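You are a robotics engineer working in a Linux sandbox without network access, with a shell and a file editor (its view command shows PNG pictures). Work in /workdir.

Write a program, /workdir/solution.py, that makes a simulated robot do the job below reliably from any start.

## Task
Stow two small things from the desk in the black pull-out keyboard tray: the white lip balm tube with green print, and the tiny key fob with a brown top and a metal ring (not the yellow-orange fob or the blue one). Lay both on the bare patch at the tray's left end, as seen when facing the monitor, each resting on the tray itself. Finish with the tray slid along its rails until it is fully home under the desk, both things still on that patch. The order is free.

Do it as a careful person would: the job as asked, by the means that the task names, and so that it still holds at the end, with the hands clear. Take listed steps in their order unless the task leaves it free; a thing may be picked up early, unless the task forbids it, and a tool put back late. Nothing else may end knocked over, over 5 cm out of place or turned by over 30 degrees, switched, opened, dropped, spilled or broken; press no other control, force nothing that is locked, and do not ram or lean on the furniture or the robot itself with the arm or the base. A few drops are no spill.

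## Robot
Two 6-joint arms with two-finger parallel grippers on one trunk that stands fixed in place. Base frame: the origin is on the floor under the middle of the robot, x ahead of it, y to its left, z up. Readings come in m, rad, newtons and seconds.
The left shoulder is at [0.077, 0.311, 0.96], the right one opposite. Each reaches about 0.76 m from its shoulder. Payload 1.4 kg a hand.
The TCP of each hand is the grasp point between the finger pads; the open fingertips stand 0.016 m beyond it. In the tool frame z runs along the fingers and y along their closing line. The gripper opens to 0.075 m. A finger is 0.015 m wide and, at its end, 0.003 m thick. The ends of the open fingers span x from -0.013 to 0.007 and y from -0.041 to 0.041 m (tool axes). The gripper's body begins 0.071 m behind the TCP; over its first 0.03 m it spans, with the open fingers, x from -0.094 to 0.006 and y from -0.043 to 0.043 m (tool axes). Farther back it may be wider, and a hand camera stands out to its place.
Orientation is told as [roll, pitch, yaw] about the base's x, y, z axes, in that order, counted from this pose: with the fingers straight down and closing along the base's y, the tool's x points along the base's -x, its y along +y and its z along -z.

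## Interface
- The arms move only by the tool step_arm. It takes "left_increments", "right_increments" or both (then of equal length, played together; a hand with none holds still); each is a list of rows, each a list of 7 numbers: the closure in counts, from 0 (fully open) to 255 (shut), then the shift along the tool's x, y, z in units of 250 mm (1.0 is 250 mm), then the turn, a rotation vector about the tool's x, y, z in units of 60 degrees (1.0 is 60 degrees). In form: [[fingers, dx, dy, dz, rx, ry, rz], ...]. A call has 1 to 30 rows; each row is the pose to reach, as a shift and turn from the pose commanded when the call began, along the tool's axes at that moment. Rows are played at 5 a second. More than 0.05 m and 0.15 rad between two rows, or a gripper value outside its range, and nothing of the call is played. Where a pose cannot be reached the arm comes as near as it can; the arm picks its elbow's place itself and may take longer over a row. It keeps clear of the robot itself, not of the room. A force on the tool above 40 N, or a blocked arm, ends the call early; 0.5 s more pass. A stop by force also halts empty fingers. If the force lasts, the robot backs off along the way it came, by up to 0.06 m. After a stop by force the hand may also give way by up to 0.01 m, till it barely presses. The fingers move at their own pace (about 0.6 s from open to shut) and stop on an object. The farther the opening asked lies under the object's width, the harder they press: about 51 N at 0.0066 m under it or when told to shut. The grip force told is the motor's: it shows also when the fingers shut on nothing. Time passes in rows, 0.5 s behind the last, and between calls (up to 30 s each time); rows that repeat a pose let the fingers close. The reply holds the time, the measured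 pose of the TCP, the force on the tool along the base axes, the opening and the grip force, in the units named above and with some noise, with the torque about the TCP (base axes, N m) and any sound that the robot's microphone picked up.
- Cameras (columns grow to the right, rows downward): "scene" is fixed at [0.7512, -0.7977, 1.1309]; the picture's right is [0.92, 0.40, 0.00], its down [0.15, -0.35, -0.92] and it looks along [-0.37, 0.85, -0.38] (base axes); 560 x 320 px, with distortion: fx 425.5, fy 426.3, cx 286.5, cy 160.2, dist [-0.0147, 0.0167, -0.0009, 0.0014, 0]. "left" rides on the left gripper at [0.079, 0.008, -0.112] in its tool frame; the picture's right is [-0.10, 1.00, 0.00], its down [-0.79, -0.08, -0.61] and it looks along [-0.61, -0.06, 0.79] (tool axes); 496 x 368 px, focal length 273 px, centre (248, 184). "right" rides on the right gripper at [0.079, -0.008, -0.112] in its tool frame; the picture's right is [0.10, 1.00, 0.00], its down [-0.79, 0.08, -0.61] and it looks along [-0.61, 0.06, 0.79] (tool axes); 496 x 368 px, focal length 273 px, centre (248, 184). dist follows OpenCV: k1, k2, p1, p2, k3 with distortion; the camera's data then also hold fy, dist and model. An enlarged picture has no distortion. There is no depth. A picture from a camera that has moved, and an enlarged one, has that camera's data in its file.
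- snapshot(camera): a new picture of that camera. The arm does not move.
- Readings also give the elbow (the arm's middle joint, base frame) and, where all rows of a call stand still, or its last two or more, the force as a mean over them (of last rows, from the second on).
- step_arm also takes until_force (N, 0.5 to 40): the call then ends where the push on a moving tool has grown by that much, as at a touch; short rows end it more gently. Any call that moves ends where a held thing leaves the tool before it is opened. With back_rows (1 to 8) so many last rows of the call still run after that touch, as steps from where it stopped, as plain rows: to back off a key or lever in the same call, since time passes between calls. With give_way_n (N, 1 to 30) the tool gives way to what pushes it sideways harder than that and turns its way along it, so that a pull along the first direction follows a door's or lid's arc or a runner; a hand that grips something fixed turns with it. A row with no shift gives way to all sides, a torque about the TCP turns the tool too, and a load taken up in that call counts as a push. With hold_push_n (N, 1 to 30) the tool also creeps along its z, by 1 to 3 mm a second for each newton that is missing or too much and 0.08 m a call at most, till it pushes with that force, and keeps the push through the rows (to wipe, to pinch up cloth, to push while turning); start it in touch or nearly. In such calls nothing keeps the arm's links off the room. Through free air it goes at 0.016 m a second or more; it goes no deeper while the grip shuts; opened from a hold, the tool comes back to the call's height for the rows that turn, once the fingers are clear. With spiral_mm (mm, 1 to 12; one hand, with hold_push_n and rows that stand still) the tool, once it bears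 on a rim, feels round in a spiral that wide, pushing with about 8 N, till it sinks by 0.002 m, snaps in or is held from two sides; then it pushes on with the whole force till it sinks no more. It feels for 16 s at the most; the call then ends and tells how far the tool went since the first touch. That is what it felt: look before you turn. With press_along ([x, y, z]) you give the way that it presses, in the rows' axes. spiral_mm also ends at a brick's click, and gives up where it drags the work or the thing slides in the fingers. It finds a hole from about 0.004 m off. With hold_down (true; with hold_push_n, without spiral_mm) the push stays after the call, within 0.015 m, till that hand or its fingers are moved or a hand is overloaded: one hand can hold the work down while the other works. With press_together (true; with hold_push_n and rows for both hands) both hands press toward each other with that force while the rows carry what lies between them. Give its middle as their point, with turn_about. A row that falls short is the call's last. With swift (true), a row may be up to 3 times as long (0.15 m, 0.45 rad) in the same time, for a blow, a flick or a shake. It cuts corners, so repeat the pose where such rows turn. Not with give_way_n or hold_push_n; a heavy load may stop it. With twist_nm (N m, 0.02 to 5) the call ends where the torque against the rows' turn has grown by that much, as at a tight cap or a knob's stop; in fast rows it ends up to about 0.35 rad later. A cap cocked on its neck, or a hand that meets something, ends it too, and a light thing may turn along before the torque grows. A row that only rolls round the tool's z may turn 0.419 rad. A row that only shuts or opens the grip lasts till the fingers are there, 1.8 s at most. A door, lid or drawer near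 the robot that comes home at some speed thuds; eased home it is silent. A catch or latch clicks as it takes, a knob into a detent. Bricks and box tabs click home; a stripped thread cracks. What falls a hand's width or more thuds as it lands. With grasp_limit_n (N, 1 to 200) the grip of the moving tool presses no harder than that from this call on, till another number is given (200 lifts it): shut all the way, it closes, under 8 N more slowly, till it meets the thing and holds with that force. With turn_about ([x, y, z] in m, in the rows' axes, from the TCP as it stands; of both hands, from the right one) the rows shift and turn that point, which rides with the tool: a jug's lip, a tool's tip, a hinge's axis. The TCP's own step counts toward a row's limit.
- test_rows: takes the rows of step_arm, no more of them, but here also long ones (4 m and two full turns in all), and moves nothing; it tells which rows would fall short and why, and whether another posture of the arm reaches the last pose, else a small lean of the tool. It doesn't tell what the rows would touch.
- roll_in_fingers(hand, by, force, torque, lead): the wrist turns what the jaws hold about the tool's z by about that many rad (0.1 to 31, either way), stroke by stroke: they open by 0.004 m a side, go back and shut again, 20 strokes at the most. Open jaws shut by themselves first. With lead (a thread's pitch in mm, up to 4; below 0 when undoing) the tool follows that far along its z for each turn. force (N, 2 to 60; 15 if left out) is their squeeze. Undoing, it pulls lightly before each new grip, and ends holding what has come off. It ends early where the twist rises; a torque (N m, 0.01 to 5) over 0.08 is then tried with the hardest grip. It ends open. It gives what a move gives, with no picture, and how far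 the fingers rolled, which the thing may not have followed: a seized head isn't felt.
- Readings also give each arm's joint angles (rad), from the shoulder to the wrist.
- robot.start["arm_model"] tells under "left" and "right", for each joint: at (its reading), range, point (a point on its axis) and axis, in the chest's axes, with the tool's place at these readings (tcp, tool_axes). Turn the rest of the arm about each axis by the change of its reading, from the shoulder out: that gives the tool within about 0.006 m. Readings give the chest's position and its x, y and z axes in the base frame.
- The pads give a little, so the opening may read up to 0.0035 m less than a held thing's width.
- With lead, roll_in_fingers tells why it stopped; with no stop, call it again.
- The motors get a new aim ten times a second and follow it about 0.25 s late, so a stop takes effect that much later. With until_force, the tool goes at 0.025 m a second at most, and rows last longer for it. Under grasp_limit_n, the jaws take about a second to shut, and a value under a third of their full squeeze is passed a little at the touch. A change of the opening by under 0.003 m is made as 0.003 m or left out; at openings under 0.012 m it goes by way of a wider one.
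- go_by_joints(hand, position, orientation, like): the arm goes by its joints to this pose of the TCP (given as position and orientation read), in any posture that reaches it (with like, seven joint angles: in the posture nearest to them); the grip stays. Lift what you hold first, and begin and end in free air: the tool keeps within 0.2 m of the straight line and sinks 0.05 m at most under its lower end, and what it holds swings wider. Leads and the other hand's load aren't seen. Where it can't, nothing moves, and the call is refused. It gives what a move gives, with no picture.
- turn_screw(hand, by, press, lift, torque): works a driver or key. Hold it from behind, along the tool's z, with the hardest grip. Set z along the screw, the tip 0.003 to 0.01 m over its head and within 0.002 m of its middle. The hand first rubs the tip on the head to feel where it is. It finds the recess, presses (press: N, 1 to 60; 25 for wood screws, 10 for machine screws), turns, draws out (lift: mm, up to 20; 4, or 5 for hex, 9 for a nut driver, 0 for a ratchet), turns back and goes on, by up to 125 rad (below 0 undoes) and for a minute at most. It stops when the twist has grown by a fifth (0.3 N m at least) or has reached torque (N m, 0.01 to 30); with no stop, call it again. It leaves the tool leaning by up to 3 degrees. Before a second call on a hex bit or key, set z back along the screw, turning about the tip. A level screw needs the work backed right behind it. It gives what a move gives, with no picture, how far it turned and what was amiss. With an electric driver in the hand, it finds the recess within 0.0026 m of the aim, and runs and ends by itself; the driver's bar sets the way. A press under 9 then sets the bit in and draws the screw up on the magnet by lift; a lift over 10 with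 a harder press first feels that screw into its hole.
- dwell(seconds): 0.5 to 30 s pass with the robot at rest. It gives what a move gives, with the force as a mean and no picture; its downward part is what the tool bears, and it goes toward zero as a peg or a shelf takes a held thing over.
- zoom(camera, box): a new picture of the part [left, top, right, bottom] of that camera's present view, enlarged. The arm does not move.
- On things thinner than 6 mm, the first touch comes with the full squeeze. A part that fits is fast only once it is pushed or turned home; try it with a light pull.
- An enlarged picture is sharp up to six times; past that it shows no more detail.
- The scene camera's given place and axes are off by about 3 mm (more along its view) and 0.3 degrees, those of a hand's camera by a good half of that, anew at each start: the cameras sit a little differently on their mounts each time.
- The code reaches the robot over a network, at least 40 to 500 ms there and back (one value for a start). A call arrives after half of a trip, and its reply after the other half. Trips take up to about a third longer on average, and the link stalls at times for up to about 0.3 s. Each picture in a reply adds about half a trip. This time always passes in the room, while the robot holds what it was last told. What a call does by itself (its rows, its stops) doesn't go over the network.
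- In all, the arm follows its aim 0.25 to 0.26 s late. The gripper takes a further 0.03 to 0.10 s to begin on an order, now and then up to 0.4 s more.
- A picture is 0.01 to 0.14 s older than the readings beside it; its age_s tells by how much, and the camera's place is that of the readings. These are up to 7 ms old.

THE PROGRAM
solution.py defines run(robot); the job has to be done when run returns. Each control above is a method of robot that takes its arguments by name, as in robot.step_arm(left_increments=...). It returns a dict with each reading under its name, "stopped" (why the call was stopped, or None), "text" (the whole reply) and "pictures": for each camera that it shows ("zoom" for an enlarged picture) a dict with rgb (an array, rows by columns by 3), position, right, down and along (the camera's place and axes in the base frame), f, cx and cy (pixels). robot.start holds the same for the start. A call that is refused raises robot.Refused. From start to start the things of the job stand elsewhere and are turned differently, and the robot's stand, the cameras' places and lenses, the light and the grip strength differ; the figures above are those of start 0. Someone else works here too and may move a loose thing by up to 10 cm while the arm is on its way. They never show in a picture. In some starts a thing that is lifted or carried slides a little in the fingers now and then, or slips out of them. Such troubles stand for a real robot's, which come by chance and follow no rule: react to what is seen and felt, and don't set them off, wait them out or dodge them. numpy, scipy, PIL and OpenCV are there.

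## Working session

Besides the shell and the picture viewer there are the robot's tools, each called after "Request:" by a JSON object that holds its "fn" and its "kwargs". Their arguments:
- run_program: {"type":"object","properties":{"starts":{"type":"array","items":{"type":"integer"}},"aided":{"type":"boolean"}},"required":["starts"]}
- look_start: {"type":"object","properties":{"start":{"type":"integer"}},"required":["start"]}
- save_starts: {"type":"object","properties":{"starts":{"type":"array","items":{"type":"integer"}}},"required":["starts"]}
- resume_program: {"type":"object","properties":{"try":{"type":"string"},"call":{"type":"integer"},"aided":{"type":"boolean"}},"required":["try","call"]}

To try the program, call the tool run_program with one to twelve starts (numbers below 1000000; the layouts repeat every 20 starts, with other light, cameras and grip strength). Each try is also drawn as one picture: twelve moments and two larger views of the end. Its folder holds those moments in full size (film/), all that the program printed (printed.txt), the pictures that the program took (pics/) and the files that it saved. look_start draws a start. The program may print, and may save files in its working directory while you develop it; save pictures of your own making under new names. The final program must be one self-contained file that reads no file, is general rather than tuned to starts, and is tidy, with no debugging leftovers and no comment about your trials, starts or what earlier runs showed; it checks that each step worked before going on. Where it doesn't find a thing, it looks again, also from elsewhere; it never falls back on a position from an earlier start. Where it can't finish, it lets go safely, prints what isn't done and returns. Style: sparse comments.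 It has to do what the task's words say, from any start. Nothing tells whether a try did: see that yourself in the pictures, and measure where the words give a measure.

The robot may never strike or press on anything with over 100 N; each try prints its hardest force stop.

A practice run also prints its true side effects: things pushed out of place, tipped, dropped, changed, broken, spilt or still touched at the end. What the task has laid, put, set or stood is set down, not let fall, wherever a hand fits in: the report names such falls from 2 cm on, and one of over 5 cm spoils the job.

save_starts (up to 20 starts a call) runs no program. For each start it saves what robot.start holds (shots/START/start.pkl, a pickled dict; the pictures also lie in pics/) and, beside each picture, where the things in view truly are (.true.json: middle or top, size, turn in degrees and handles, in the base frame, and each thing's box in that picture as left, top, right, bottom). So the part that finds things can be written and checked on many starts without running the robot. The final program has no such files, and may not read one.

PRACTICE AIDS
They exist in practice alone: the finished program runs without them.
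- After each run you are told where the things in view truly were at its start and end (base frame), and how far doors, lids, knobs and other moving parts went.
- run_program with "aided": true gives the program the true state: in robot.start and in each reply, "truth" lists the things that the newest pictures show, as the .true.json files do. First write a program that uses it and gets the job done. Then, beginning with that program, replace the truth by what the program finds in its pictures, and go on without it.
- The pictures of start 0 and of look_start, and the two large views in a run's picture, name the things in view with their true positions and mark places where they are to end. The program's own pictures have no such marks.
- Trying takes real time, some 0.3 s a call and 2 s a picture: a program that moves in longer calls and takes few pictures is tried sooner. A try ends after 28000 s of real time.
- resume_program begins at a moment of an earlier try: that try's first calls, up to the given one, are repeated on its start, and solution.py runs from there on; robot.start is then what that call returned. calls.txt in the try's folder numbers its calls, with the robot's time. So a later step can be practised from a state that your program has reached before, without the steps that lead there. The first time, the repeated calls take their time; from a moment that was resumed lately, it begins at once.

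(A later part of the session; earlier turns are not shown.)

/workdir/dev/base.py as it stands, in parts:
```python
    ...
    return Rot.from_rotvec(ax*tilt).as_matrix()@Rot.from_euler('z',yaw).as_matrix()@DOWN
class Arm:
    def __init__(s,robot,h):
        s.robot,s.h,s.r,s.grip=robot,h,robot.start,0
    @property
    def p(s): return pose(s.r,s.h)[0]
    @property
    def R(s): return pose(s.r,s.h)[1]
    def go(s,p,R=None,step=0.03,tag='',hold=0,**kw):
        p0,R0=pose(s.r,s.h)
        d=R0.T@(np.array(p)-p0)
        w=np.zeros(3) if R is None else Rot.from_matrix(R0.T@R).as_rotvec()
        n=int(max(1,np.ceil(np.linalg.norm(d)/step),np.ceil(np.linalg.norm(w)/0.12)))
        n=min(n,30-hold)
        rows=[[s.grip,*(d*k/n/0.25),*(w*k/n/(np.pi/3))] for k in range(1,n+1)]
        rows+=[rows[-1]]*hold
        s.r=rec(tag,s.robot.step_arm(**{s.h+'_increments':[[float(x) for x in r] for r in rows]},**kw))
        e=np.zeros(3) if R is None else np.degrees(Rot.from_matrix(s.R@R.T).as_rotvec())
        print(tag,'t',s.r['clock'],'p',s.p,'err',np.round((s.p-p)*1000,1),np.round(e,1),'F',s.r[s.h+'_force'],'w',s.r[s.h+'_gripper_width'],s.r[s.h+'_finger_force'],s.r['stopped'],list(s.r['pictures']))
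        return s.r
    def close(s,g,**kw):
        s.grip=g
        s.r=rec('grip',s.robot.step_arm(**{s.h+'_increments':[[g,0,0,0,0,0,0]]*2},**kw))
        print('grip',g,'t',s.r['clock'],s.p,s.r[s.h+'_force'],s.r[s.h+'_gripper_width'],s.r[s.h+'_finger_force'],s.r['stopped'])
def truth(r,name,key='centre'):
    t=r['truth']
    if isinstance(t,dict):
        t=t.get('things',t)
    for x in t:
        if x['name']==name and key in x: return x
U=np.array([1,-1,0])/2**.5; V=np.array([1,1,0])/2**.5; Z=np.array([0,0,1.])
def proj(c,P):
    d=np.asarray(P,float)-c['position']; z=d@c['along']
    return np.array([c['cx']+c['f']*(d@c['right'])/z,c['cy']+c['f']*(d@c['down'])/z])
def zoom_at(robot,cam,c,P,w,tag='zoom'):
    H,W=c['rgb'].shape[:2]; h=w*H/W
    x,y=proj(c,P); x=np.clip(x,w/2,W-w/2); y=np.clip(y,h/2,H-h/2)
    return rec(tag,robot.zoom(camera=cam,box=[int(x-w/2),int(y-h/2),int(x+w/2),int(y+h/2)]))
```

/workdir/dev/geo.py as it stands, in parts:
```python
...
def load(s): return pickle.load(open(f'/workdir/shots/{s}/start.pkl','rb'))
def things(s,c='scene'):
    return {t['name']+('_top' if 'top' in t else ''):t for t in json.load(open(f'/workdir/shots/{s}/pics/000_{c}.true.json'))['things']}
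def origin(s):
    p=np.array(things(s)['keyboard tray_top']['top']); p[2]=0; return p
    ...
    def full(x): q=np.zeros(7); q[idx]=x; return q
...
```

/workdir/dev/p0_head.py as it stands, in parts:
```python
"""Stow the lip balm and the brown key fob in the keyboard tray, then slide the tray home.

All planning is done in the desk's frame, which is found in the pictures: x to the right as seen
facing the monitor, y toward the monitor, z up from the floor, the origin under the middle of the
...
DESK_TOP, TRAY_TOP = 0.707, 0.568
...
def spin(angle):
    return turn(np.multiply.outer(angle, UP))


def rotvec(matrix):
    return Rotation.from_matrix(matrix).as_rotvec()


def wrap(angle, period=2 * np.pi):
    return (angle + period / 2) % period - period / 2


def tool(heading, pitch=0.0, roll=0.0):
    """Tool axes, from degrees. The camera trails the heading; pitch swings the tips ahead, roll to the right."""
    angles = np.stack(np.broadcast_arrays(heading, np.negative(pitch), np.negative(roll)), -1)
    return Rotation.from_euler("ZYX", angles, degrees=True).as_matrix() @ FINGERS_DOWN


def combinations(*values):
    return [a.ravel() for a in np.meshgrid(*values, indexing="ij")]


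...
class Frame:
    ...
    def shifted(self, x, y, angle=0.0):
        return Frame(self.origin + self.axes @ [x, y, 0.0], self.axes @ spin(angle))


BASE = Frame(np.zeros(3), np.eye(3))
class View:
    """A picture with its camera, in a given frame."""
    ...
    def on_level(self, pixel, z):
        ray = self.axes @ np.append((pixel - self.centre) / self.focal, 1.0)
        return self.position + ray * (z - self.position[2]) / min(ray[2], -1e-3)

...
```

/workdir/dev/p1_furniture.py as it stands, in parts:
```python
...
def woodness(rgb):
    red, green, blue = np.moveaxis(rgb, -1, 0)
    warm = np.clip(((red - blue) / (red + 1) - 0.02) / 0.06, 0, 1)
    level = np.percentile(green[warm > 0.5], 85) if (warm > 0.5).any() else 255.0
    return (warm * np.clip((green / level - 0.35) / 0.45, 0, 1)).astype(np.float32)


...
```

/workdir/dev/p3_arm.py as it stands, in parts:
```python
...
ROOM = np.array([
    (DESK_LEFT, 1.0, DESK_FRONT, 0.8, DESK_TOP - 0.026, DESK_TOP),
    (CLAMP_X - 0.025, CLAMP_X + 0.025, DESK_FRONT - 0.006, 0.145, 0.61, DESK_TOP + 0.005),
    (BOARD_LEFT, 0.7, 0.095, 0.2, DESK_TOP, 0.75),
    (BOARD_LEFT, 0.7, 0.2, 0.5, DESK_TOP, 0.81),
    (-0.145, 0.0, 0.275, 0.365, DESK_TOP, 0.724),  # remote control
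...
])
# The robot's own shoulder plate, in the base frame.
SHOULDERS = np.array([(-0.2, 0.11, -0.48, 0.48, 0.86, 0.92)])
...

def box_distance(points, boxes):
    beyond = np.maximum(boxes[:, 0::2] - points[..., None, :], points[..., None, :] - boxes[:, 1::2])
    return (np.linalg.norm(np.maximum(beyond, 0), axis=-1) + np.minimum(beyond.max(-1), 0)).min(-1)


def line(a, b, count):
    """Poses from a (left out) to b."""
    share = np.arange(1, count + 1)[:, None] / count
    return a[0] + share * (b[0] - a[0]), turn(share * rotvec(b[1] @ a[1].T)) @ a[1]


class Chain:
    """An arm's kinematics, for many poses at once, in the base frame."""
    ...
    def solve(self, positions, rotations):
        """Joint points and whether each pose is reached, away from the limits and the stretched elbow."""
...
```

View /workdir/v/m.png

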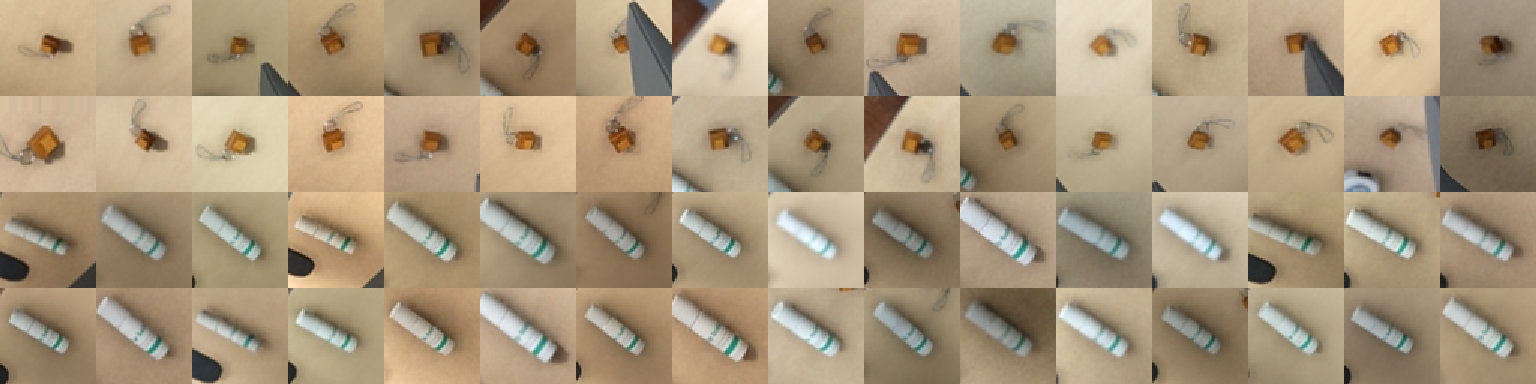

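```bash
cd /workdir; cat > dev/p2_things.py <<'E'
# ---------------------------------------------------------------- finding the things

def ramp(value, zero, one):
    return np.clip((value - zero) / (one - zero), 0, 1).astype(np.float32)


def block(half, z0, z1):
    return np.array([(x, y, z) for x in (-half, half) for y in (-half, half) for z in (z0, z1)])


def circle(radius, count=16):
    angles = np.linspace(0, 2 * np.pi, count, endpoint=False)
    return radius * np.cos(angles), radius * np.sin(angles)


@dataclass
class Sighting:
    x: float
    y: float
    angle: float
    level: float
    score: float

    @property
    def xy(self):
        return np.array([self.x, self.y])

    @property
    def in_tray(self):
        return self.level < (DESK_TOP + TRAY_TOP) / 2

    def place(self, points):
        return points @ spin(self.angle).T + [self.x, self.y, self.level]


class Crop:
    """The picture round a point, at a fixed scale, for fitting outlines."""
    CELL, SIZE = 0.0006, 240

    def __init__(self, view, point):
        self.view = view
        self.scale = ((point - view.position) @ view.axes[:, 2]) / (view.focal[0] * self.CELL)
        self.offset = self.SIZE / 2 - self.scale * view.pixels(point)
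        warp = np.column_stack([self.scale * np.eye(2), self.offset])
        smooth = cv2.GaussianBlur(view.rgb, (0, 0), max(0.5, 0.5 / self.scale))
        self.rgb = cv2.warpAffine(smooth, warp, (self.SIZE, self.SIZE))

    def pixels(self, points):
        return self.view.pixels(points) * self.scale + self.offset

    def outline(self, parts, seen):
        mask = np.zeros((self.SIZE, self.SIZE), np.uint8)
        for part in parts:
            hull = cv2.convexHull(np.round(self.pixels(seen.place(part)) * 16).astype(np.int32))
            cv2.fillConvexPoly(mask, hull, 255, cv2.LINE_AA, 4)
        return mask.astype(np.float32) / 255

    def fit(self, measure, parts, guesses):
        """The pose whose outline covers the measure best, scored by its contrast with the rim."""
        level, gain = guesses[0].level, measure - 0.5
        unit = np.array([0.002, 0.002, 0.12])

        def cost(pose):
            return -float((self.outline(parts, Sighting(*pose * unit, level, 0.0)) * gain).sum())

        starts = sorted((np.array([g.x, g.y, g.angle]) / unit for g in guesses), key=cost)[:3]
        best = min((minimize(cost, s, method="Nelder-Mead",
                             options={"initial_simplex": s + np.eye(4, 3), "xatol": 0.05, "fatol": 0.5})
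                    for s in starts), key=lambda result: result.fun)
        seen = Sighting(*best.x * unit, level, 0.0)
        inside = self.outline(parts, seen)
        rim = cv2.dilate(inside, np.ones((17, 17))) - cv2.dilate(inside, np.ones((5, 5)))
        seen.score = (inside * measure).sum() / (inside.sum() + 1) - (rim * measure).sum() / (rim.sum() + 1)
        return seen


class Thing:
    WIDTH = 0.016

    def find(self, view, level, area):
        """The best sighting on a surface at this height, within (x0, x1, y0, y1), or None."""
        marks = (self.mark(cv2.GaussianBlur(view.rgb, (0, 0), 0.7)) > 0.5).astype(np.uint8)
        _, _, stats, centres = cv2.connectedComponentsWithStats(marks)
        seeds = []
        for count, centre in zip(stats[1:, cv2.CC_STAT_AREA], centres[1:]):
            point = view.on_level(centre, level + self.WIDTH / 2)
            size = count * (((point - view.position) @ view.axes[:, 2]) / view.focal[0]) ** 2
            if area[0] < point[0] < area[1] and area[2] < point[1] < area[3] and self.MARK[0] < size < self.MARK[1]:
                seeds.append((size, point))
        seeds.sort(key=lambda seed: -seed[0])
        found = [self.examine(Crop(view, point), point, level) for _, point in seeds[:6]]
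        best = max(found, key=lambda seen: seen.score, default=None)
        return best if best and best.score > 0.6 else None


class Fob(Thing):
    """A brown cube with a button on top; its x points to the ring, from which a cord runs to -y."""
    name = "key fob"
    MARK = (1.0e-4, 8e-4)
    PARTS = [block(0.0075, 0.0, 0.011), block(0.0045, 0.011, 0.017)]
    TAIL = np.array([(0.013 + x, y, 0.002) for x, y in zip(*circle(0.005, 8))]
                    + [(0.018 + 0.008 * s, -0.003 - 0.026 * s, 0.001) for s in np.linspace(0, 1, 12)])
    FOOT = np.array([(x, y, 0.0) for x in (-0.008, 0.028) for y in (-0.03, 0.008)])

    @staticmethod
    def mark(rgb):
        red, green, blue = np.moveaxis(rgb, -1, 0) + 1
        return ramp(blue / red, 0.52, 0.36) * ramp(green / red, 0.86, 0.78) * ramp(green / red, 0.3, 0.38) * ramp(red, 15, 25)

    def examine(self, crop, point, level):
        guesses = [Sighting(*point[:2], angle, level, 0.0) for angle in np.radians(np.arange(0, 90, 15))]
        seen = crop.fit(self.mark(crop.rgb), self.PARTS, guesses)
        shade = np.log(crop.rgb[..., 0] + 20)
        thin = cv2.morphologyEx(shade, cv2.MORPH_TOPHAT if seen.in_tray else cv2.MORPH_BLACKHAT, np.ones((7, 7)))
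        body = cv2.dilate(crop.outline(self.PARTS, seen), np.ones((7, 7)))
        thin = cv2.dilate(np.minimum(thin, 0.3) * (1 - body), np.ones((9, 9)))

        def tail(angle):
            at = crop.pixels(Sighting(seen.x, seen.y, angle, level, 0.0).place(self.TAIL))
            column, row = np.clip(np.round(at).astype(int), 0, crop.SIZE - 1).T
            return thin[row, column].mean()

        seen.angle = max(seen.angle + np.arange(4) * np.pi / 2, key=tail)
        return seen


class Balm(Thing):
    """A white tube; its x points to the end with the green band."""
    name = "lip balm"
    MARK = (1.2e-5, 4e-4)
    BAND = 0.023
    PARTS = [np.array([(x, y, 0.008 + z) for x in (-0.033, 0.033) for y, z in zip(*circle(0.008))])]
    FOOT = np.array([(x, y, 0.0) for x in (-0.033, 0.033) for y in (-0.008, 0.008)])

    @staticmethod
    def mark(rgb):
        red, green, blue = np.moveaxis(rgb, -1, 0) + 8
        return ramp((green - red) / (green + red), 0.07, 0.15) * ramp(green / blue, 0.88, 0.96) * ramp(green, 45, 65)

    def examine(self, crop, point, level):
        guesses = [Sighting(*(point - self.BAND * spin(angle)[:, 0])[:2], angle, level, 0.0)
                   for angle in np.radians(np.arange(0, 360, 8))]
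        red, green, blue = np.moveaxis(crop.rgb, -1, 0) + 1
        if guesses[0].in_tray:
            dark = np.median(red[red > 2])
            white = ramp(red, dark + 0.25 * (np.percentile(red, 98) - dark), dark + 0.55 * (np.percentile(red, 98) - dark))
        else:
            cool = (blue - red) / (blue + red)
            wood = woodness(crop.rgb) > 0.7
            tint, bright = (np.median(cool[wood]), np.median(green[wood])) if wood.any() else (0.0, 255.0)
            white = ramp(cool - tint, 0.02, 0.08) * ramp(green / bright, 0.5, 0.65)
        return crop.fit(np.maximum(white, self.mark(crop.rgb)), self.PARTS, guesses)


E
cat > /tmp/a.py <<'E'
import sys,time; sys.path.insert(0,'dev')
import geo,pickle
exec(open('dev/p0_head.py').read()+open('dev/p1_furniture.py').read()+open('dev/p2_things.py').read())
DESK=(-0.47,0.03,0.04,0.5)
for s in range(40):
    d=geo.load(s); O=geo.origin(s); F=BASE.shifted(O[0],O[1],-np.pi/4); out=[]
    for c in ('left','right'):
        v=View(d['pictures'][c],F); th=geo.things(s,c)
        for T,k,k2,da in ((Fob(),"brown key fob's button",'brown key fob',-45),(Balm(),'lip balm','lip balm',135)):
            r=T.find(v,DESK_TOP,DESK); t=th.get(k,th[k2]); vis='box' in th[k2]
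            if r is None: out.append(f'{c[0]}{k2[0]} '+('MISS' if vis else '-').ljust(19)); continue
            e=(r.xy-F.point(t['centre'])[:2])*1000
            out.append(f'{c[0]}{k2[0]} {r.score:.2f} {e[0]:4.0f} {e[1]:4.0f} {wrap(np.degrees(r.angle)-th[k2]["yaw"]-da,360):4.0f}')
    print(f'{s:2}',' | '.join(out))
# close-ups
ims=[]
for run,idx in (('002_start4',(3,4)),('003_start14',(0,1,3))):
    log=pickle.load(open(f'runs/{run}/log.pkl','rb')); s=int(run.split('start')[1]); O=geo.origin(s); F=BASE.shifted(O[0],O[1],-np.pi/4)
    for t,r in log[1:]:
        for c,p in r['pictures'].items():
            v=View(p,F)
            for T in (Fob(),Balm()):
              for lev,ar in ((DESK_TOP,DESK),(TRAY_TOP,(-0.08,0.08,-0.13,0.1))):
                q=T.find(v,lev,ar)
                if q and np.linalg.norm(v.position-[q.x,q.y,lev])<0.3 or q and p['f']>2000:
                    cr=Crop(v,np.array([q.x,q.y,lev+0.008])); im=cv2.resize(cr.rgb.astype(np.uint8),None,fx=2,fy=2)
                    m=cv2.resize(cr.outline(T.PARTS,q),None,fx=2,fy=2)>0.5
                    cv2.drawContours(im,cv2.findContours(m.astype(np.uint8),0,1)[0],-1,(0,0,255),1)
                    if T.name=='key fob':
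                        for x in cr.pixels(q.place(T.TAIL)): cv2.circle(im,tuple(((x+.5)*2).astype(int)),1,(255,0,0),-1)
                    im=im[110:370,110:370].copy(); cv2.putText(im,f'{q.score:.2f} {np.degrees(q.angle):.0f}',(3,14),0,0.5,(255,0,255),1); ims.append(im)
ims+=[ims[0]*0]*(-len(ims)%7)
cv2.imwrite('v/m.png',np.vstack([np.hstack(ims[i:i+7]) for i in range(0,len(ims),7)])[:,:,::-1])
E
time python3 /tmp/a.py
```

```text
 0 lb 0.71    8   14  -15 | ll 0.90   18   12    2 | rb -                   | rl 0.84   -1    4    2
 1 lb 0.70    6   -7   19 | ll 0.95    7  -12    1 | rb MISS                | rl 0.93   12   11   -2
 2 lb 0.77   14    3   12 | ll 0.99   12   -4   -0 | rb 0.82   -7   39   -7 | rl 0.88   -6   22   -1
 3 lb -                   | ll 0.85  -29  -21    1 | rb -                   | rl 0.93  -21   -7    3
 4 lb 0.79   -8    1    4 | ll 1.00   -6   -2    1 | rb -                   | rl 0.98    9  -17    1
 5 lb 0.76   27   -4   -7 | ll 0.88   31  -12   -2 | rb 0.68   -5  -13  -21 | rl 0.97   -4  -20    0
 6 lb 0.81    1   -2  -15 | ll 0.98    3  -13   -2 | rb 0.70   -4  -22    9 | rl 0.97   -6  -27    2
 7 lb MISS                | ll 0.99   -5   -9   -0 | rb 0.61   35  -28   20 | rl 0.97   23  -25   -4
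 8 lb MISS                | ll 0.95   23   -8    2 | rb MISS                | rl 0.97    8   14   -2
 9 lb 0.69   -0  -12  -21 | ll 0.99   -0  -17    1 | rb MISS                | rl 0.90   20  -49   -1
10 lb 0.72   -9   -1  -21 | ll 0.99  -10   -4    1 | rb MISS                | rl 0.91   16   25   -3
11 lb 0.62   -1   -0  -27 | ll 0.96    8    1    3 | rb MISS                | rl 0.87   -1   24   -1
12 lb MISS                | ll 0.96    9   -7    2 | rb -                   | rl 0.77   -2   45   -4
13 lb 0.69    4  -42    5 | ll 0.92   -1  -34    5 | rb 0.77   -2   -5    7 | rl 0.97  -11   -1    1
14 lb 0.69   -8   -4   22 | ll 0.96   -6   -5    5 | rb MISS                | rl 0.92  -13   -8    5
15 lb 0.68   -7    9    5 | ll 0.98   -1    6    2 | rb -                   | rl 0.84    5   16   -3
16 lb 0.77   34    2    9 | ll 0.87   50    6    3 | rb -                   | rl 0.99   -1   -2   -0
17 lb 0.61  -25  -29   26 | ll -                   | rb -                   | rl 0.86   23   24   -3
18 lb 0.81    4    6    8 | ll 0.99    3   -4   -1 | rb -                   | rl 0.98   -2   -2    2
19 lb 0.62  -11   18   -7 | ll 0.92  -15   17    0 | rb -                   | rl 0.72   -2   27   -1
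20 lb 0.65    9  -14  -14 | ll 0.98   13  -10    4 | rb -                   | rl 0.98    0    2    1
21 lb 0.80    8   -3   10 | ll 0.99    9   -7    0 | rb MISS                | rl MISS               
22 lb 0.70   10    2   11 | ll 0.99    7   -5    0 | rb 0.77   -7   41  -10 | rl 0.82   -6   21   -2
23 lb 0.79   -1    9    7 | ll 0.99   -5   -2   -2 | rb -                   | rl 0.90  -20  -10    3
24 lb 0.84   -4   -2    4 | ll 0.99   -1   -4    2 | rb -                   | rl 0.99    6  -17    1
25 lb 0.69   32   -7   -5 | ll 0.88   37  -15   -2 | rb -                   | rl 0.97   -8  -15   -0
26 lb 0.69    3   -2  -28 | ll 0.97    4  -13   -2 | rb 0.69   -4  -19    7 | rl 0.98   -6  -24    3
27 lb MISS                | ll 0.98   -5   -9    0 | rb MISS                | rl -                  
28 lb 0.63   19    1    8 | ll 0.93   21   -4    2 | rb 0.72   11   19 -178 | rl 0.94   14   10   -2
29 lb 0.74   -1  -11  -17 | ll 0.99   -1  -15    0 | rb 0.71   22  -54   17 | rl 0.92   18  -53   -1
30 lb 0.66  -13    2  -38 | ll 0.99  -13   -4    1 | rb MISS                | rl 0.91   12   23   -3
31 lb 0.70    2   -2  -21 | ll 0.97   11    0    4 | rb -                   | rl 0.79   -1   30   -0
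32 lb 0.75    1   -6    6 | ll 0.98    6   -8    2 | rb MISS                | rl 0.74   -9   45   -2
33 lb MISS                | ll 0.99  -18   -8    0 | rb MISS                | rl 0.93  -13   -2    1
34 lb 0.71   18   20  -15 | ll 0.90   16    5    7 | rb 0.73   -5    4    4 | rl 0.98  -12  -10    4
35 lb 0.77   -6    8   13 | ll 0.99    1    5    3 | rb 0.65    6   33 -143 | rl MISS               
36 lb MISS                | ll 0.90   45    9    0 | rb -                   | rl MISS               
37 lb 0.64   -9   18   21 | ll 0.95  -18   -2   -4 | rb 0.69   32   50  -27 | rl MISS               
38 lb 0.78    2    6    9 | ll 0.99    2   -5   -0 | rb -                   | rl 0.92   -1   -1    2
39 lb 0.74   13   -2   17 | ll 0.98   15   -2    1 | rb -                   | rl 0.71   -2   30   -4
real	0m9.781s
user	0m9.100s
sys	0m0.583s
```

View /workdir/v/m.png

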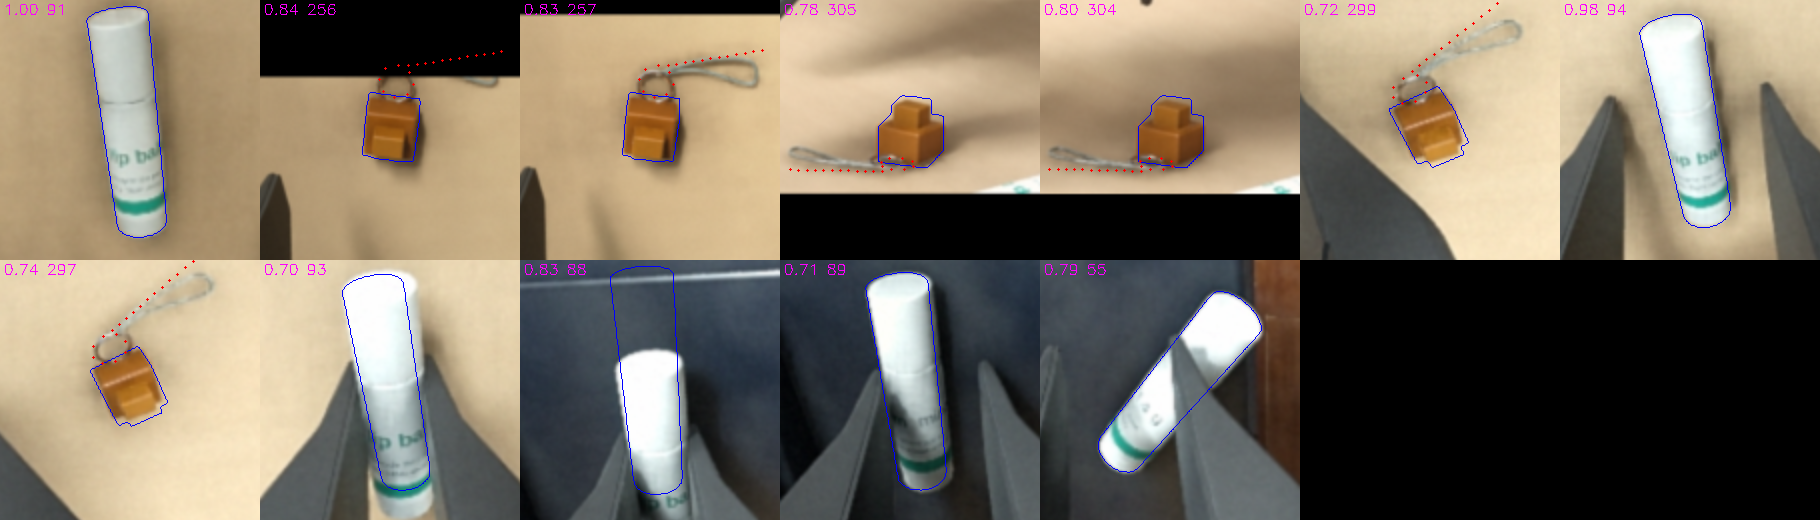

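```bash
cd /workdir; python3 - <<'E'
s=open('dev/p2_things.py').read()
s=s.replace("block(0.0075, 0.0, 0.011), block(0.0045, 0.011, 0.017)","block(0.0067, 0.0005, 0.0105), block(0.0036, 0.0105, 0.0165)")
s=s.replace("(0.013 + x, y, 0.002) for x, y in zip(*circle(0.005, 8))","(0.0115 + x, y, 0.002) for x, y in zip(*circle(0.0045, 8))").replace("(0.018 + 0.008 * s, -0.003 - 0.026 * s, 0.001)","(0.016 + 0.006 * s, -0.003 - 0.026 * s, 0.001)")
s=s.replace("best.score > 0.6","best.score > 0.55")
open('dev/p2_things.py','w').write(s)
s=open('dev/p3_arm.py').read()
a=s.index("# The robot's own shoulder"); b=s.index("def box_distance")
s=s[:a]+'''# The robot's own shoulder plate and column, in the base frame.
TRUNK = np.array([(-0.2, 0.16, -0.5, 0.5, 0.79, 0.86), (-0.1, 0.08, -0.08, 0.08, 0.0, 1.4)])
# Balls (x, y, z, radius) round the hand without its fingertips, in the tool's frame.
HAND = np.array(
    [(x, y, z, 0.012) for x in (-0.082, -0.044, -0.005) for y in (-0.04, 0.0, 0.04) for z in (-0.067, -0.092)]
    + [(-0.044, 0.0, z, 0.036) for z in (-0.125, -0.165)]
    + [(0.079, 0.0, -0.112, 0.02), (0.035, 0.0, -0.12, 0.01)]
    + [(x, y, z, 0.006) for x, z in ((0.0, -0.025), (-0.03, -0.025), (-0.05, -0.045)) for y in (-0.03, 0.03)])
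FINGERTIPS = np.array([(0.0, y, 0.004, 0.012) for y in (-0.02, 0.02)])
# Poses are those of this point between the pads, in the tool's frame. It rests this high when the tips touch.
PINCH = np.array([-0.001, 0.0, 0.010])
PINCH_HEIGHT = 0.007
OPEN, AJAR, SHUT = 0.075, 0.042, 0.0


'''+s[b:]
s+='''class Arm:
    """One arm. A pose is (position of the pinch point, tool axes) in the desk's frame."""

    def __init__(self, robot, side, frame):
        self.robot, self.side, self.frame = robot, side, frame
        self.chain = Chain(robot.start, side)
        self.reply = robot.start
        self.command = self.measured()
        self.opening = OPEN

    def read(self, name):
        return self.reply[f"{self.side}_{name}"]

    def measured(self):
        return np.array(self.read("position")), Rotation.from_euler("xyz", self.read("orientation")).as_matrix() @ FINGERS_DOWN

    def from_base(self, tcp, rot):
        return self.frame.point(tcp + rot @ PINCH), self.frame.axes.T @ rot

    def to_base(self, position, rot):
        rot = self.frame.axes @ rot
        return position @ self.frame.axes.T + self.frame.origin - rot @ PINCH, rot

    @property
    def pose(self):
        return self.from_base(*self.measured())

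    @property
    def aim(self):
        return self.from_base(*self.command)

    @property
    def force(self):
        return np.array(self.read("force")) @ self.frame.axes

    @property
    def width(self):
        return self.read("gripper_width")

    def clearance(self, positions, rotations, tips=False):
        """Distance of arm and hand from the room for each pose; -1 where it is out of reach."""
        tcp, rot = self.to_base(positions, rotations)
        joints, reached = self.chain.solve(tcp, rot)
        hand = np.vstack([HAND, FINGERTIPS]) if tips else HAND
        forearm = [joints[:, 3] + share * (joints[:, 4] - joints[:, 3]) for share in np.linspace(0, 1, 6)]
        balls = np.concatenate([tcp[:, None] + hand[:, :3] @ rot.transpose(0, 2, 1), np.stack(forearm + [joints[:, 5]], 1)], 1)
        radii = np.append(hand[:, 3], np.full(7, 0.042))
        distance = np.minimum(box_distance(self.frame.point(balls), ROOM), box_distance(balls, TRUNK))
        return np.where(reached, (distance - radii).min(1), -1.0)

    def play(self, positions, rotations, openings=None, **options):
        """Command these poses, five a second. False if the robot stopped early."""
        tcp, rot = self.to_base(positions, rotations)
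        openings = np.full(len(tcp), self.opening) if openings is None else openings
        for first in range(0, len(tcp), 30):
            part = slice(first, first + 30)
            origin, axes = self.command
            rows = np.column_stack([255 * (1 - openings[part] / OPEN), (tcp[part] - origin) @ axes / 0.25,
                                    rotvec(axes.T @ rot[part]) / (np.pi / 3)])
            self.reply = self.robot.step_arm(**{f"{self.side}_increments": rows.tolist()}, **options)
            if self.reply["stopped"]:
                self.command = self.measured()
                return False
            self.command = tcp[part][-1], rot[part][-1]
        return True

    def move(self, goal, speed=0.12):
        """Take the command to the goal along a straight line, easing in and out."""
        start = self.aim
        seconds = max(np.linalg.norm(goal[0] - start[0]) / speed, np.linalg.norm(rotvec(goal[1] @ start[1].T)) / 0.45)
        count = int(np.ceil(seconds * 7.5 + 0.01))
        share = np.arange(1, count + 1) / count
        return self.play(*between(start, goal, share * share * (3 - 2 * share)))

    def shift(self, offset, speed=0.08):
        position, rot = self.aim
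        return self.move((position + offset, rot), speed)

    def settle(self, goal, tolerance=0.002):
        """The joints are soft: command past the goal till the readings agree with it."""
        for _ in range(6):
            (position, rot), (aimed, aimed_rot) = self.pose, self.aim
            error, twist = goal[0] - position, goal[1] @ rot.T
            if np.abs(error).max() < tolerance and np.linalg.norm(rotvec(twist)) < 0.03:
                break
            if np.linalg.norm(aimed - position) > 0.03 or not self.move((aimed + error, twist @ aimed_rot), 0.06):
                return False
        return True

    def route(self, goal, area):
        """Waypoints of a clear way to the goal: straight, or by one or two poses in the area."""
        start = self.aim
        ends = self.clearance(np.array([start[0], goal[0]]), np.array([start[1], goal[1]]), tips=True)
        if ends[1] < 0.004:
            return None
        wanted = 0.03 if ends[0] < -0.5 else min(0.03, ends.min() - 0.003)

        def room(a, b):
            pairs = [between(p, q, np.linspace(0.07, 0.93, 13)) for p, q in zip(a, b)]
            return self.clearance(*map(np.concatenate, zip(*pairs)), tips=True).reshape(len(pairs), -1).min(1)

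        def length(a, b):
            return np.linalg.norm(a[0] - b[0]) + 0.1 * np.linalg.norm(rotvec(a[1] @ b[1].T))

        direct = room([start], [goal])[0]
        if direct >= wanted:
            return [goal]
        random = np.random.default_rng(0)
        places = random.uniform(area[0::2], area[1::2], (1500, 3))
        outward = places - self.frame.point(self.chain.points[0])
        headings = np.degrees(np.arctan2(outward[:, 1], outward[:, 0])) + random.uniform(-100, 100, len(places))
        rotations = tool(headings, random.uniform(-5, 50, len(places)), random.uniform(-20, 20, len(places)))
        free = np.flatnonzero(self.clearance(places, rotations, tips=True) >= wanted)
        vias = sorted(((places[i], rotations[i]) for i in free), key=lambda via: length(start, via) + length(via, goal))[:200]
        ways = [(direct, [goal])]
        if vias:
            out, home = room([start] * len(vias), vias), room(vias, [goal] * len(vias))
            ways += [(min(a, b), [via, goal]) for a, b, via in zip(out, home, vias)]
            if max(way[0] for way in ways) < wanted:
                best_out, best_home = (np.argsort(-np.minimum(side, wanted), kind="stable")[:12] for side in (out, home))
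                first, second = combinations(best_out, best_home)
                link = room([vias[i] for i in first], [vias[i] for i in second])
                ways += [(min(out[i], c, home[j]), [vias[i], vias[j], goal]) for i, j, c in zip(first, second, link)]
        best, way = max(ways, key=lambda way: min(way[0], wanted))
        return way if best >= min(wanted, 0.008) else None

    def travel(self, goal, area=(-0.6, 0.1, -0.3, 0.3, 0.76, 1.12), speed=0.15):
        way = self.route(goal, area)
        return way is not None and all(self.move(pose, speed) for pose in way)

    def set_opening(self, opening, rows=2, **options):
        position, rot = self.aim
        openings = np.append(np.linspace(min(self.width, OPEN), opening, rows)[1:], opening)
        self.opening = opening
        return self.play(np.tile(position, (rows, 1)), np.tile(rot, (rows, 1, 1)), openings, **options)

    def touch_down(self, lowest):
        """Go on down in small steps till the tool stops following. False if nothing is met."""
        heights = [self.pose[0][2]]
        while heights[-1] > lowest and len(heights) < 25:
            if not self.shift(-0.003 * UP):
                return False
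            heights.append(self.pose[0][2])
            if len(heights) > 2 and heights[-3] - heights[-1] < 0.0016 and self.force[2] > 2.5:
                return self.shift(0.003 * UP)
        return False

    def look(self, zoom=False):
        if zoom:
            return View(self.robot.zoom(camera=self.side, box=[128, 45, 368, 223])["pictures"]["zoom"], self.frame)
        return View(self.robot.snapshot(camera=self.side)["pictures"][self.side], self.frame)


'''
s=s.replace('''def line(a, b, count):
    """Poses from a (left out) to b."""
    share = np.arange(1, count + 1)[:, None] / count
    return''','''def between(a, b, shares):
    """Poses at these shares of the straight way from a to b."""
    share = shares[:, None]
    return''')
open('dev/p3_arm.py','w').write(s)
E
cat > /tmp/a.py <<'E'
import sys,time; sys.path.insert(0,'dev')
import geo,pickle
exec(''.join(open(f'dev/{f}.py').read() for f in ('p0_head','p1_furniture','p2_things','p3_arm')))
np.set_printoptions(precision=3,suppress=True,linewidth=200)
class Rb: pass
for s in range(20):
    rb=Rb(); rb.start=geo.load(s); O=geo.origin(s); F=BASE.shifted(O[0],O[1],-np.pi/4)
    L=Arm(rb,'left',F); t=time.time()
    goal=(np.array([-0.2,0.04,0.85]),tool(70,15))
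    w=L.route(goal,(-0.6, 0.1, -0.3, 0.3, 0.76, 1.12))
    pts=[L.aim]+(w or [])
    cl=[L.clearance(*between(a,b,np.linspace(0,1,40)),tips=True).min() for a,b in zip(pts,pts[1:])]
    r=np.arange(0,40,2.)
    c=L.clearance(np.tile([-0.03,-0.085,0.62],(len(r),1)),tool(90,5,r),tips=True)
    print(s,L.aim[0],[p[0] for p in (w or [])][:-1],np.array(cl),round(time.time()-t,1),'roll',r[c>0][:1],c.max().round(3))
E
python3 /tmp/a.py
```

```text
0 [-0.563  0.247  0.955] [array([-0.501,  0.21 ,  0.906])] [0.048 0.03 ] 1.4 roll [12.] 0.042
1 [-0.243  0.06   0.945] [] [0.124] 0.0 roll [0.] 0.046
2 [-0.23   0.11   0.998] [] [0.068] 0.0 roll [0.] 0.046
3 [-0.553  0.204  0.973] [] [0.031] 0.0 roll [0.] 0.046
4 [-0.221  0.086  0.927] [] [0.078] 0.0 roll [2.] 0.045
5 [-0.227  0.083  0.877] [] [0.116] 0.0 roll [12.] 0.042
6 [-0.233  0.043  0.97 ] [] [0.098] 0.0 roll [0.] 0.046
7 [-0.303  0.079  0.951] [] [0.124] 0.0 roll [0.] 0.046
8 [-0.235  0.023  0.956] [] [0.078] 0.0 roll [2.] 0.045
9 [-0.282  0.081  0.97 ] [] [0.098] 0.0 roll [0.] 0.046
10 [-0.218  0.12   0.901] [] [0.078] 0.0 roll [0.] 0.046
11 [-0.269  0.083  0.912] [] [0.098] 0.0 roll [0.] 0.046
12 [-0.229  0.11   1.003] [] [0.068] 0.0 roll [0.] 0.046
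13 [-0.526  0.253  0.962] [array([-0.501,  0.21 ,  0.906])] [0.023 0.04 ] 1.3 roll [0.] 0.046
14 [-0.284  0.109  0.935] [] [0.116] 0.0 roll [12.] 0.042
15 [-0.285  0.126  0.927] [] [0.098] 0.0 roll [0.] 0.046
16 [-0.293  0.078  0.984] [] [0.124] 0.0 roll [0.] 0.046
17 [-0.56   0.34   0.944] [array([-0.501,  0.21 ,  0.906])] [0.043 0.03 ] 1.3 roll [12.] 0.042
18 [-0.212  0.1    0.923] [] [0.098] 0.0 roll [0.] 0.046
19 [-0.509  0.299  1.004] [array([-0.501,  0.21 ,  0.906])] [0.031 0.037] 1.3 roll [2.] 0.045
```

```bash
cd /workdir; ls; ls dev; ls runs; cat dev/p0_head.py dev/p1_furniture.py
```

```text
dev
pics
runs
shots
solution.py
start0
v
base.py
e1.py
e2.py
e3.py
geo.py
mont.py
p0_head.py
p1_furniture.py
p2_things.py
p3_arm.py
002_start4
003_start14
004_start4
"""Stow the lip balm and the brown key fob in the keyboard tray, then slide the tray home.

All planning is done in the desk's frame, which is found in the pictures: x to the right as seen
facing the monitor, y toward the monitor, z up from the floor, the origin under the middle of the
bare patch of the pulled-out tray.
"""
from dataclasses import dataclass

import cv2
import numpy as np
from scipy.optimize import minimize
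from scipy.spatial.transform import Rotation

# The furniture, in the desk's frame (m).
DESK_TOP, TRAY_TOP = 0.707, 0.568
DESK_LEFT, DESK_FRONT = -0.43, 0.078
CLAMP_X, BOARD_LEFT = -0.081, 0.03
TRAY_LEFT, TRAY_FRONT, TRAY_TRAVEL = -0.057, -0.121, 0.24
KEYBOARD_LEFT = 0.06
PATCH = np.array([0.052, 0.09])

UP = np.array([0.0, 0.0, 1.0])
FINGERS_DOWN = np.diag([-1.0, 1.0, -1.0])


class Trouble(Exception):
    pass


def turn(vector):
    return Rotation.from_rotvec(vector).as_matrix()


def spin(angle):
    return turn(np.multiply.outer(angle, UP))


def rotvec(matrix):
    return Rotation.from_matrix(matrix).as_rotvec()


def wrap(angle, period=2 * np.pi):
    return (angle + period / 2) % period - period / 2


def tool(heading, pitch=0.0, roll=0.0):
    """Tool axes, from degrees. The camera trails the heading; pitch swings the tips ahead, roll to the right."""
    angles = np.stack(np.broadcast_arrays(heading, np.negative(pitch), np.negative(roll)), -1)
    return Rotation.from_euler("ZYX", angles, degrees=True).as_matrix() @ FINGERS_DOWN


def combinations(*values):
    return [a.ravel() for a in np.meshgrid(*values, indexing="ij")]


@dataclass
class Frame:
    origin: np.ndarray
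    axes: np.ndarray

    def point(self, base_point):
        return (np.asarray(base_point) - self.origin) @ self.axes

    def shifted(self, x, y, angle=0.0):
        return Frame(self.origin + self.axes @ [x, y, 0.0], self.axes @ spin(angle))


BASE = Frame(np.zeros(3), np.eye(3))


class View:
    """A picture with its camera, in a given frame."""

    def __init__(self, picture, frame):
        self.rgb = picture["rgb"].astype(np.float32)
        self.position = frame.point(picture["position"])
        self.axes = frame.axes.T @ np.array([picture[k] for k in ("right", "down", "along")]).T
        self.focal = np.array([picture["f"], picture.get("fy", picture["f"])])
        self.centre = np.array([picture["cx"], picture["cy"]]) - 0.5
        self.dist = picture.get("dist")

    def pixels(self, points):
        local = (points - self.position) @ self.axes
        x, y = (local[..., i] / np.maximum(local[..., 2], 1e-3) for i in (0, 1))
        if self.dist is not None:
            k1, k2, p1, p2, k3 = self.dist
            r = np.minimum(x * x + y * y, 2.0)
            gain = 1 + r * (k1 + r * (k2 + r * k3))
            x, y = (x * gain + 2 * p1 * x * y + p2 * (r + 2 * x * x),
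                    y * gain + 2 * p2 * x * y + p1 * (r + 2 * y * y))
        return np.stack([x, y], -1) * self.focal + self.centre

    def on_level(self, pixel, z):
        ray = self.axes @ np.append((pixel - self.centre) / self.focal, 1.0)
        return self.position + ray * (z - self.position[2]) / min(ray[2], -1e-3)

    def sample(self, image, points, outside=0.0):
        at = np.clip(self.pixels(points), -1e4, 1e4).astype(np.float32)
        return cv2.remap(image, at[..., 0], at[..., 1], cv2.INTER_LINEAR, borderValue=(outside,) * 3)


# ---------------------------------------------------------------- finding the furniture

# Patterns: (x0, x1, y0, y1, weight) boxes that are high or low in a colour measure.
DESK_PATTERN = [
    (DESK_LEFT + 0.04, CLAMP_X - 0.025, DESK_FRONT, DESK_FRONT + 0.018, 1.0),
    (DESK_LEFT + 0.04, CLAMP_X - 0.025, DESK_FRONT - 0.018, DESK_FRONT, -1.0),
    (CLAMP_X + 0.025, 0.2, DESK_FRONT, DESK_FRONT + 0.012, 0.5),
    (CLAMP_X + 0.025, 0.2, DESK_FRONT - 0.012, DESK_FRONT, -0.5),
    (CLAMP_X - 0.02, CLAMP_X + 0.02, DESK_FRONT + 0.004, DESK_FRONT + 0.05, -1.0),
    (CLAMP_X - 0.042, CLAMP_X - 0.022, DESK_FRONT + 0.004, DESK_FRONT + 0.05, 0.5),
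    (CLAMP_X + 0.022, CLAMP_X + 0.042, DESK_FRONT + 0.004, DESK_FRONT + 0.05, 0.5),
]
TRAY_PATTERN = [
    (TRAY_LEFT, TRAY_LEFT + 0.012, TRAY_FRONT, TRAY_FRONT + 0.08, 0.5),
    (TRAY_LEFT - 0.012, TRAY_LEFT, TRAY_FRONT, TRAY_FRONT + 0.08, -0.5),
    (TRAY_LEFT, TRAY_LEFT + 0.1, TRAY_FRONT, TRAY_FRONT + 0.012, 0.5),
    (TRAY_LEFT, TRAY_LEFT + 0.1, TRAY_FRONT - 0.012, TRAY_FRONT, -0.5),
]


def woodness(rgb):
    red, green, blue = np.moveaxis(rgb, -1, 0)
    warm = np.clip(((red - blue) / (red + 1) - 0.02) / 0.06, 0, 1)
    level = np.percentile(green[warm > 0.5], 85) if (warm > 0.5).any() else 255.0
    return (warm * np.clip((green / level - 0.35) / 0.45, 0, 1)).astype(np.float32)


def greyness(rgb):
    """High on the blue-black tray, low on the red-brown floor."""
    red, _, blue = np.moveaxis(cv2.GaussianBlur(rgb, (0, 0), 1.0), -1, 0)
    return np.clip(((blue - red) / (blue + red + 10) + 0.25) / 0.25, 0, 1).astype(np.float32)


def match(view, image, pattern, z, around, angles, reach, cell):
    """Best score, shift and turn of a pattern that lies at height z."""
    boxes = np.round(np.array(pattern)[:, :4] / cell).astype(int)
    n = int(round(reach / cell))
    x0, y0 = boxes[:, 0].min(), boxes[:, 2].min()
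    kernel = np.zeros((boxes[:, 3].max() - y0, boxes[:, 1].max() - x0), np.float32)
    for (a, b, c, d), box in zip(boxes, pattern):
        kernel[c - y0:d - y0, a - x0:b - x0] += box[4] / ((b - a) * (d - c))
    x, y = np.meshgrid(np.arange(kernel.shape[1] + 2 * n) + x0 - n, np.arange(kernel.shape[0] + 2 * n) + y0 - n)
    grid = np.stack([(x + 0.5) * cell, (y + 0.5) * cell, np.full(x.shape, z)], -1)
    best = (-np.inf, 0.0, 0.0, 0.0)
    for angle in angles:
        flat = view.sample(image, grid @ spin(angle).T + [*around, 0.0], 0.5)
        _, score, _, (i, j) = cv2.minMaxLoc(cv2.matchTemplate(flat, kernel, cv2.TM_CCORR))
        if score > best[0]:
            shift = spin(angle)[:2, :2] @ [(i - n) * cell, (j - n) * cell] + around
            best = (score, *shift, angle)
    return best


def find_desk(picture):
    """The desk's frame, from its front edge and the tray's clamp on it, or None."""
    view = View(picture, BASE)
    wood = woodness(view.rgb)
    _, x, y, angle = match(view, wood, DESK_PATTERN, DESK_TOP, (0.45, 0.0), np.radians(np.arange(-170, -9, 2)), 0.36, 0.004)
    fine = angle + np.radians(np.arange(-3, 3.1, 0.25))
    score, x, y, angle = match(view, wood, DESK_PATTERN, DESK_TOP, (x, y), fine, 0.02, 0.001)
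    return BASE.shifted(x, y, angle) if score > 1.1 else None
```

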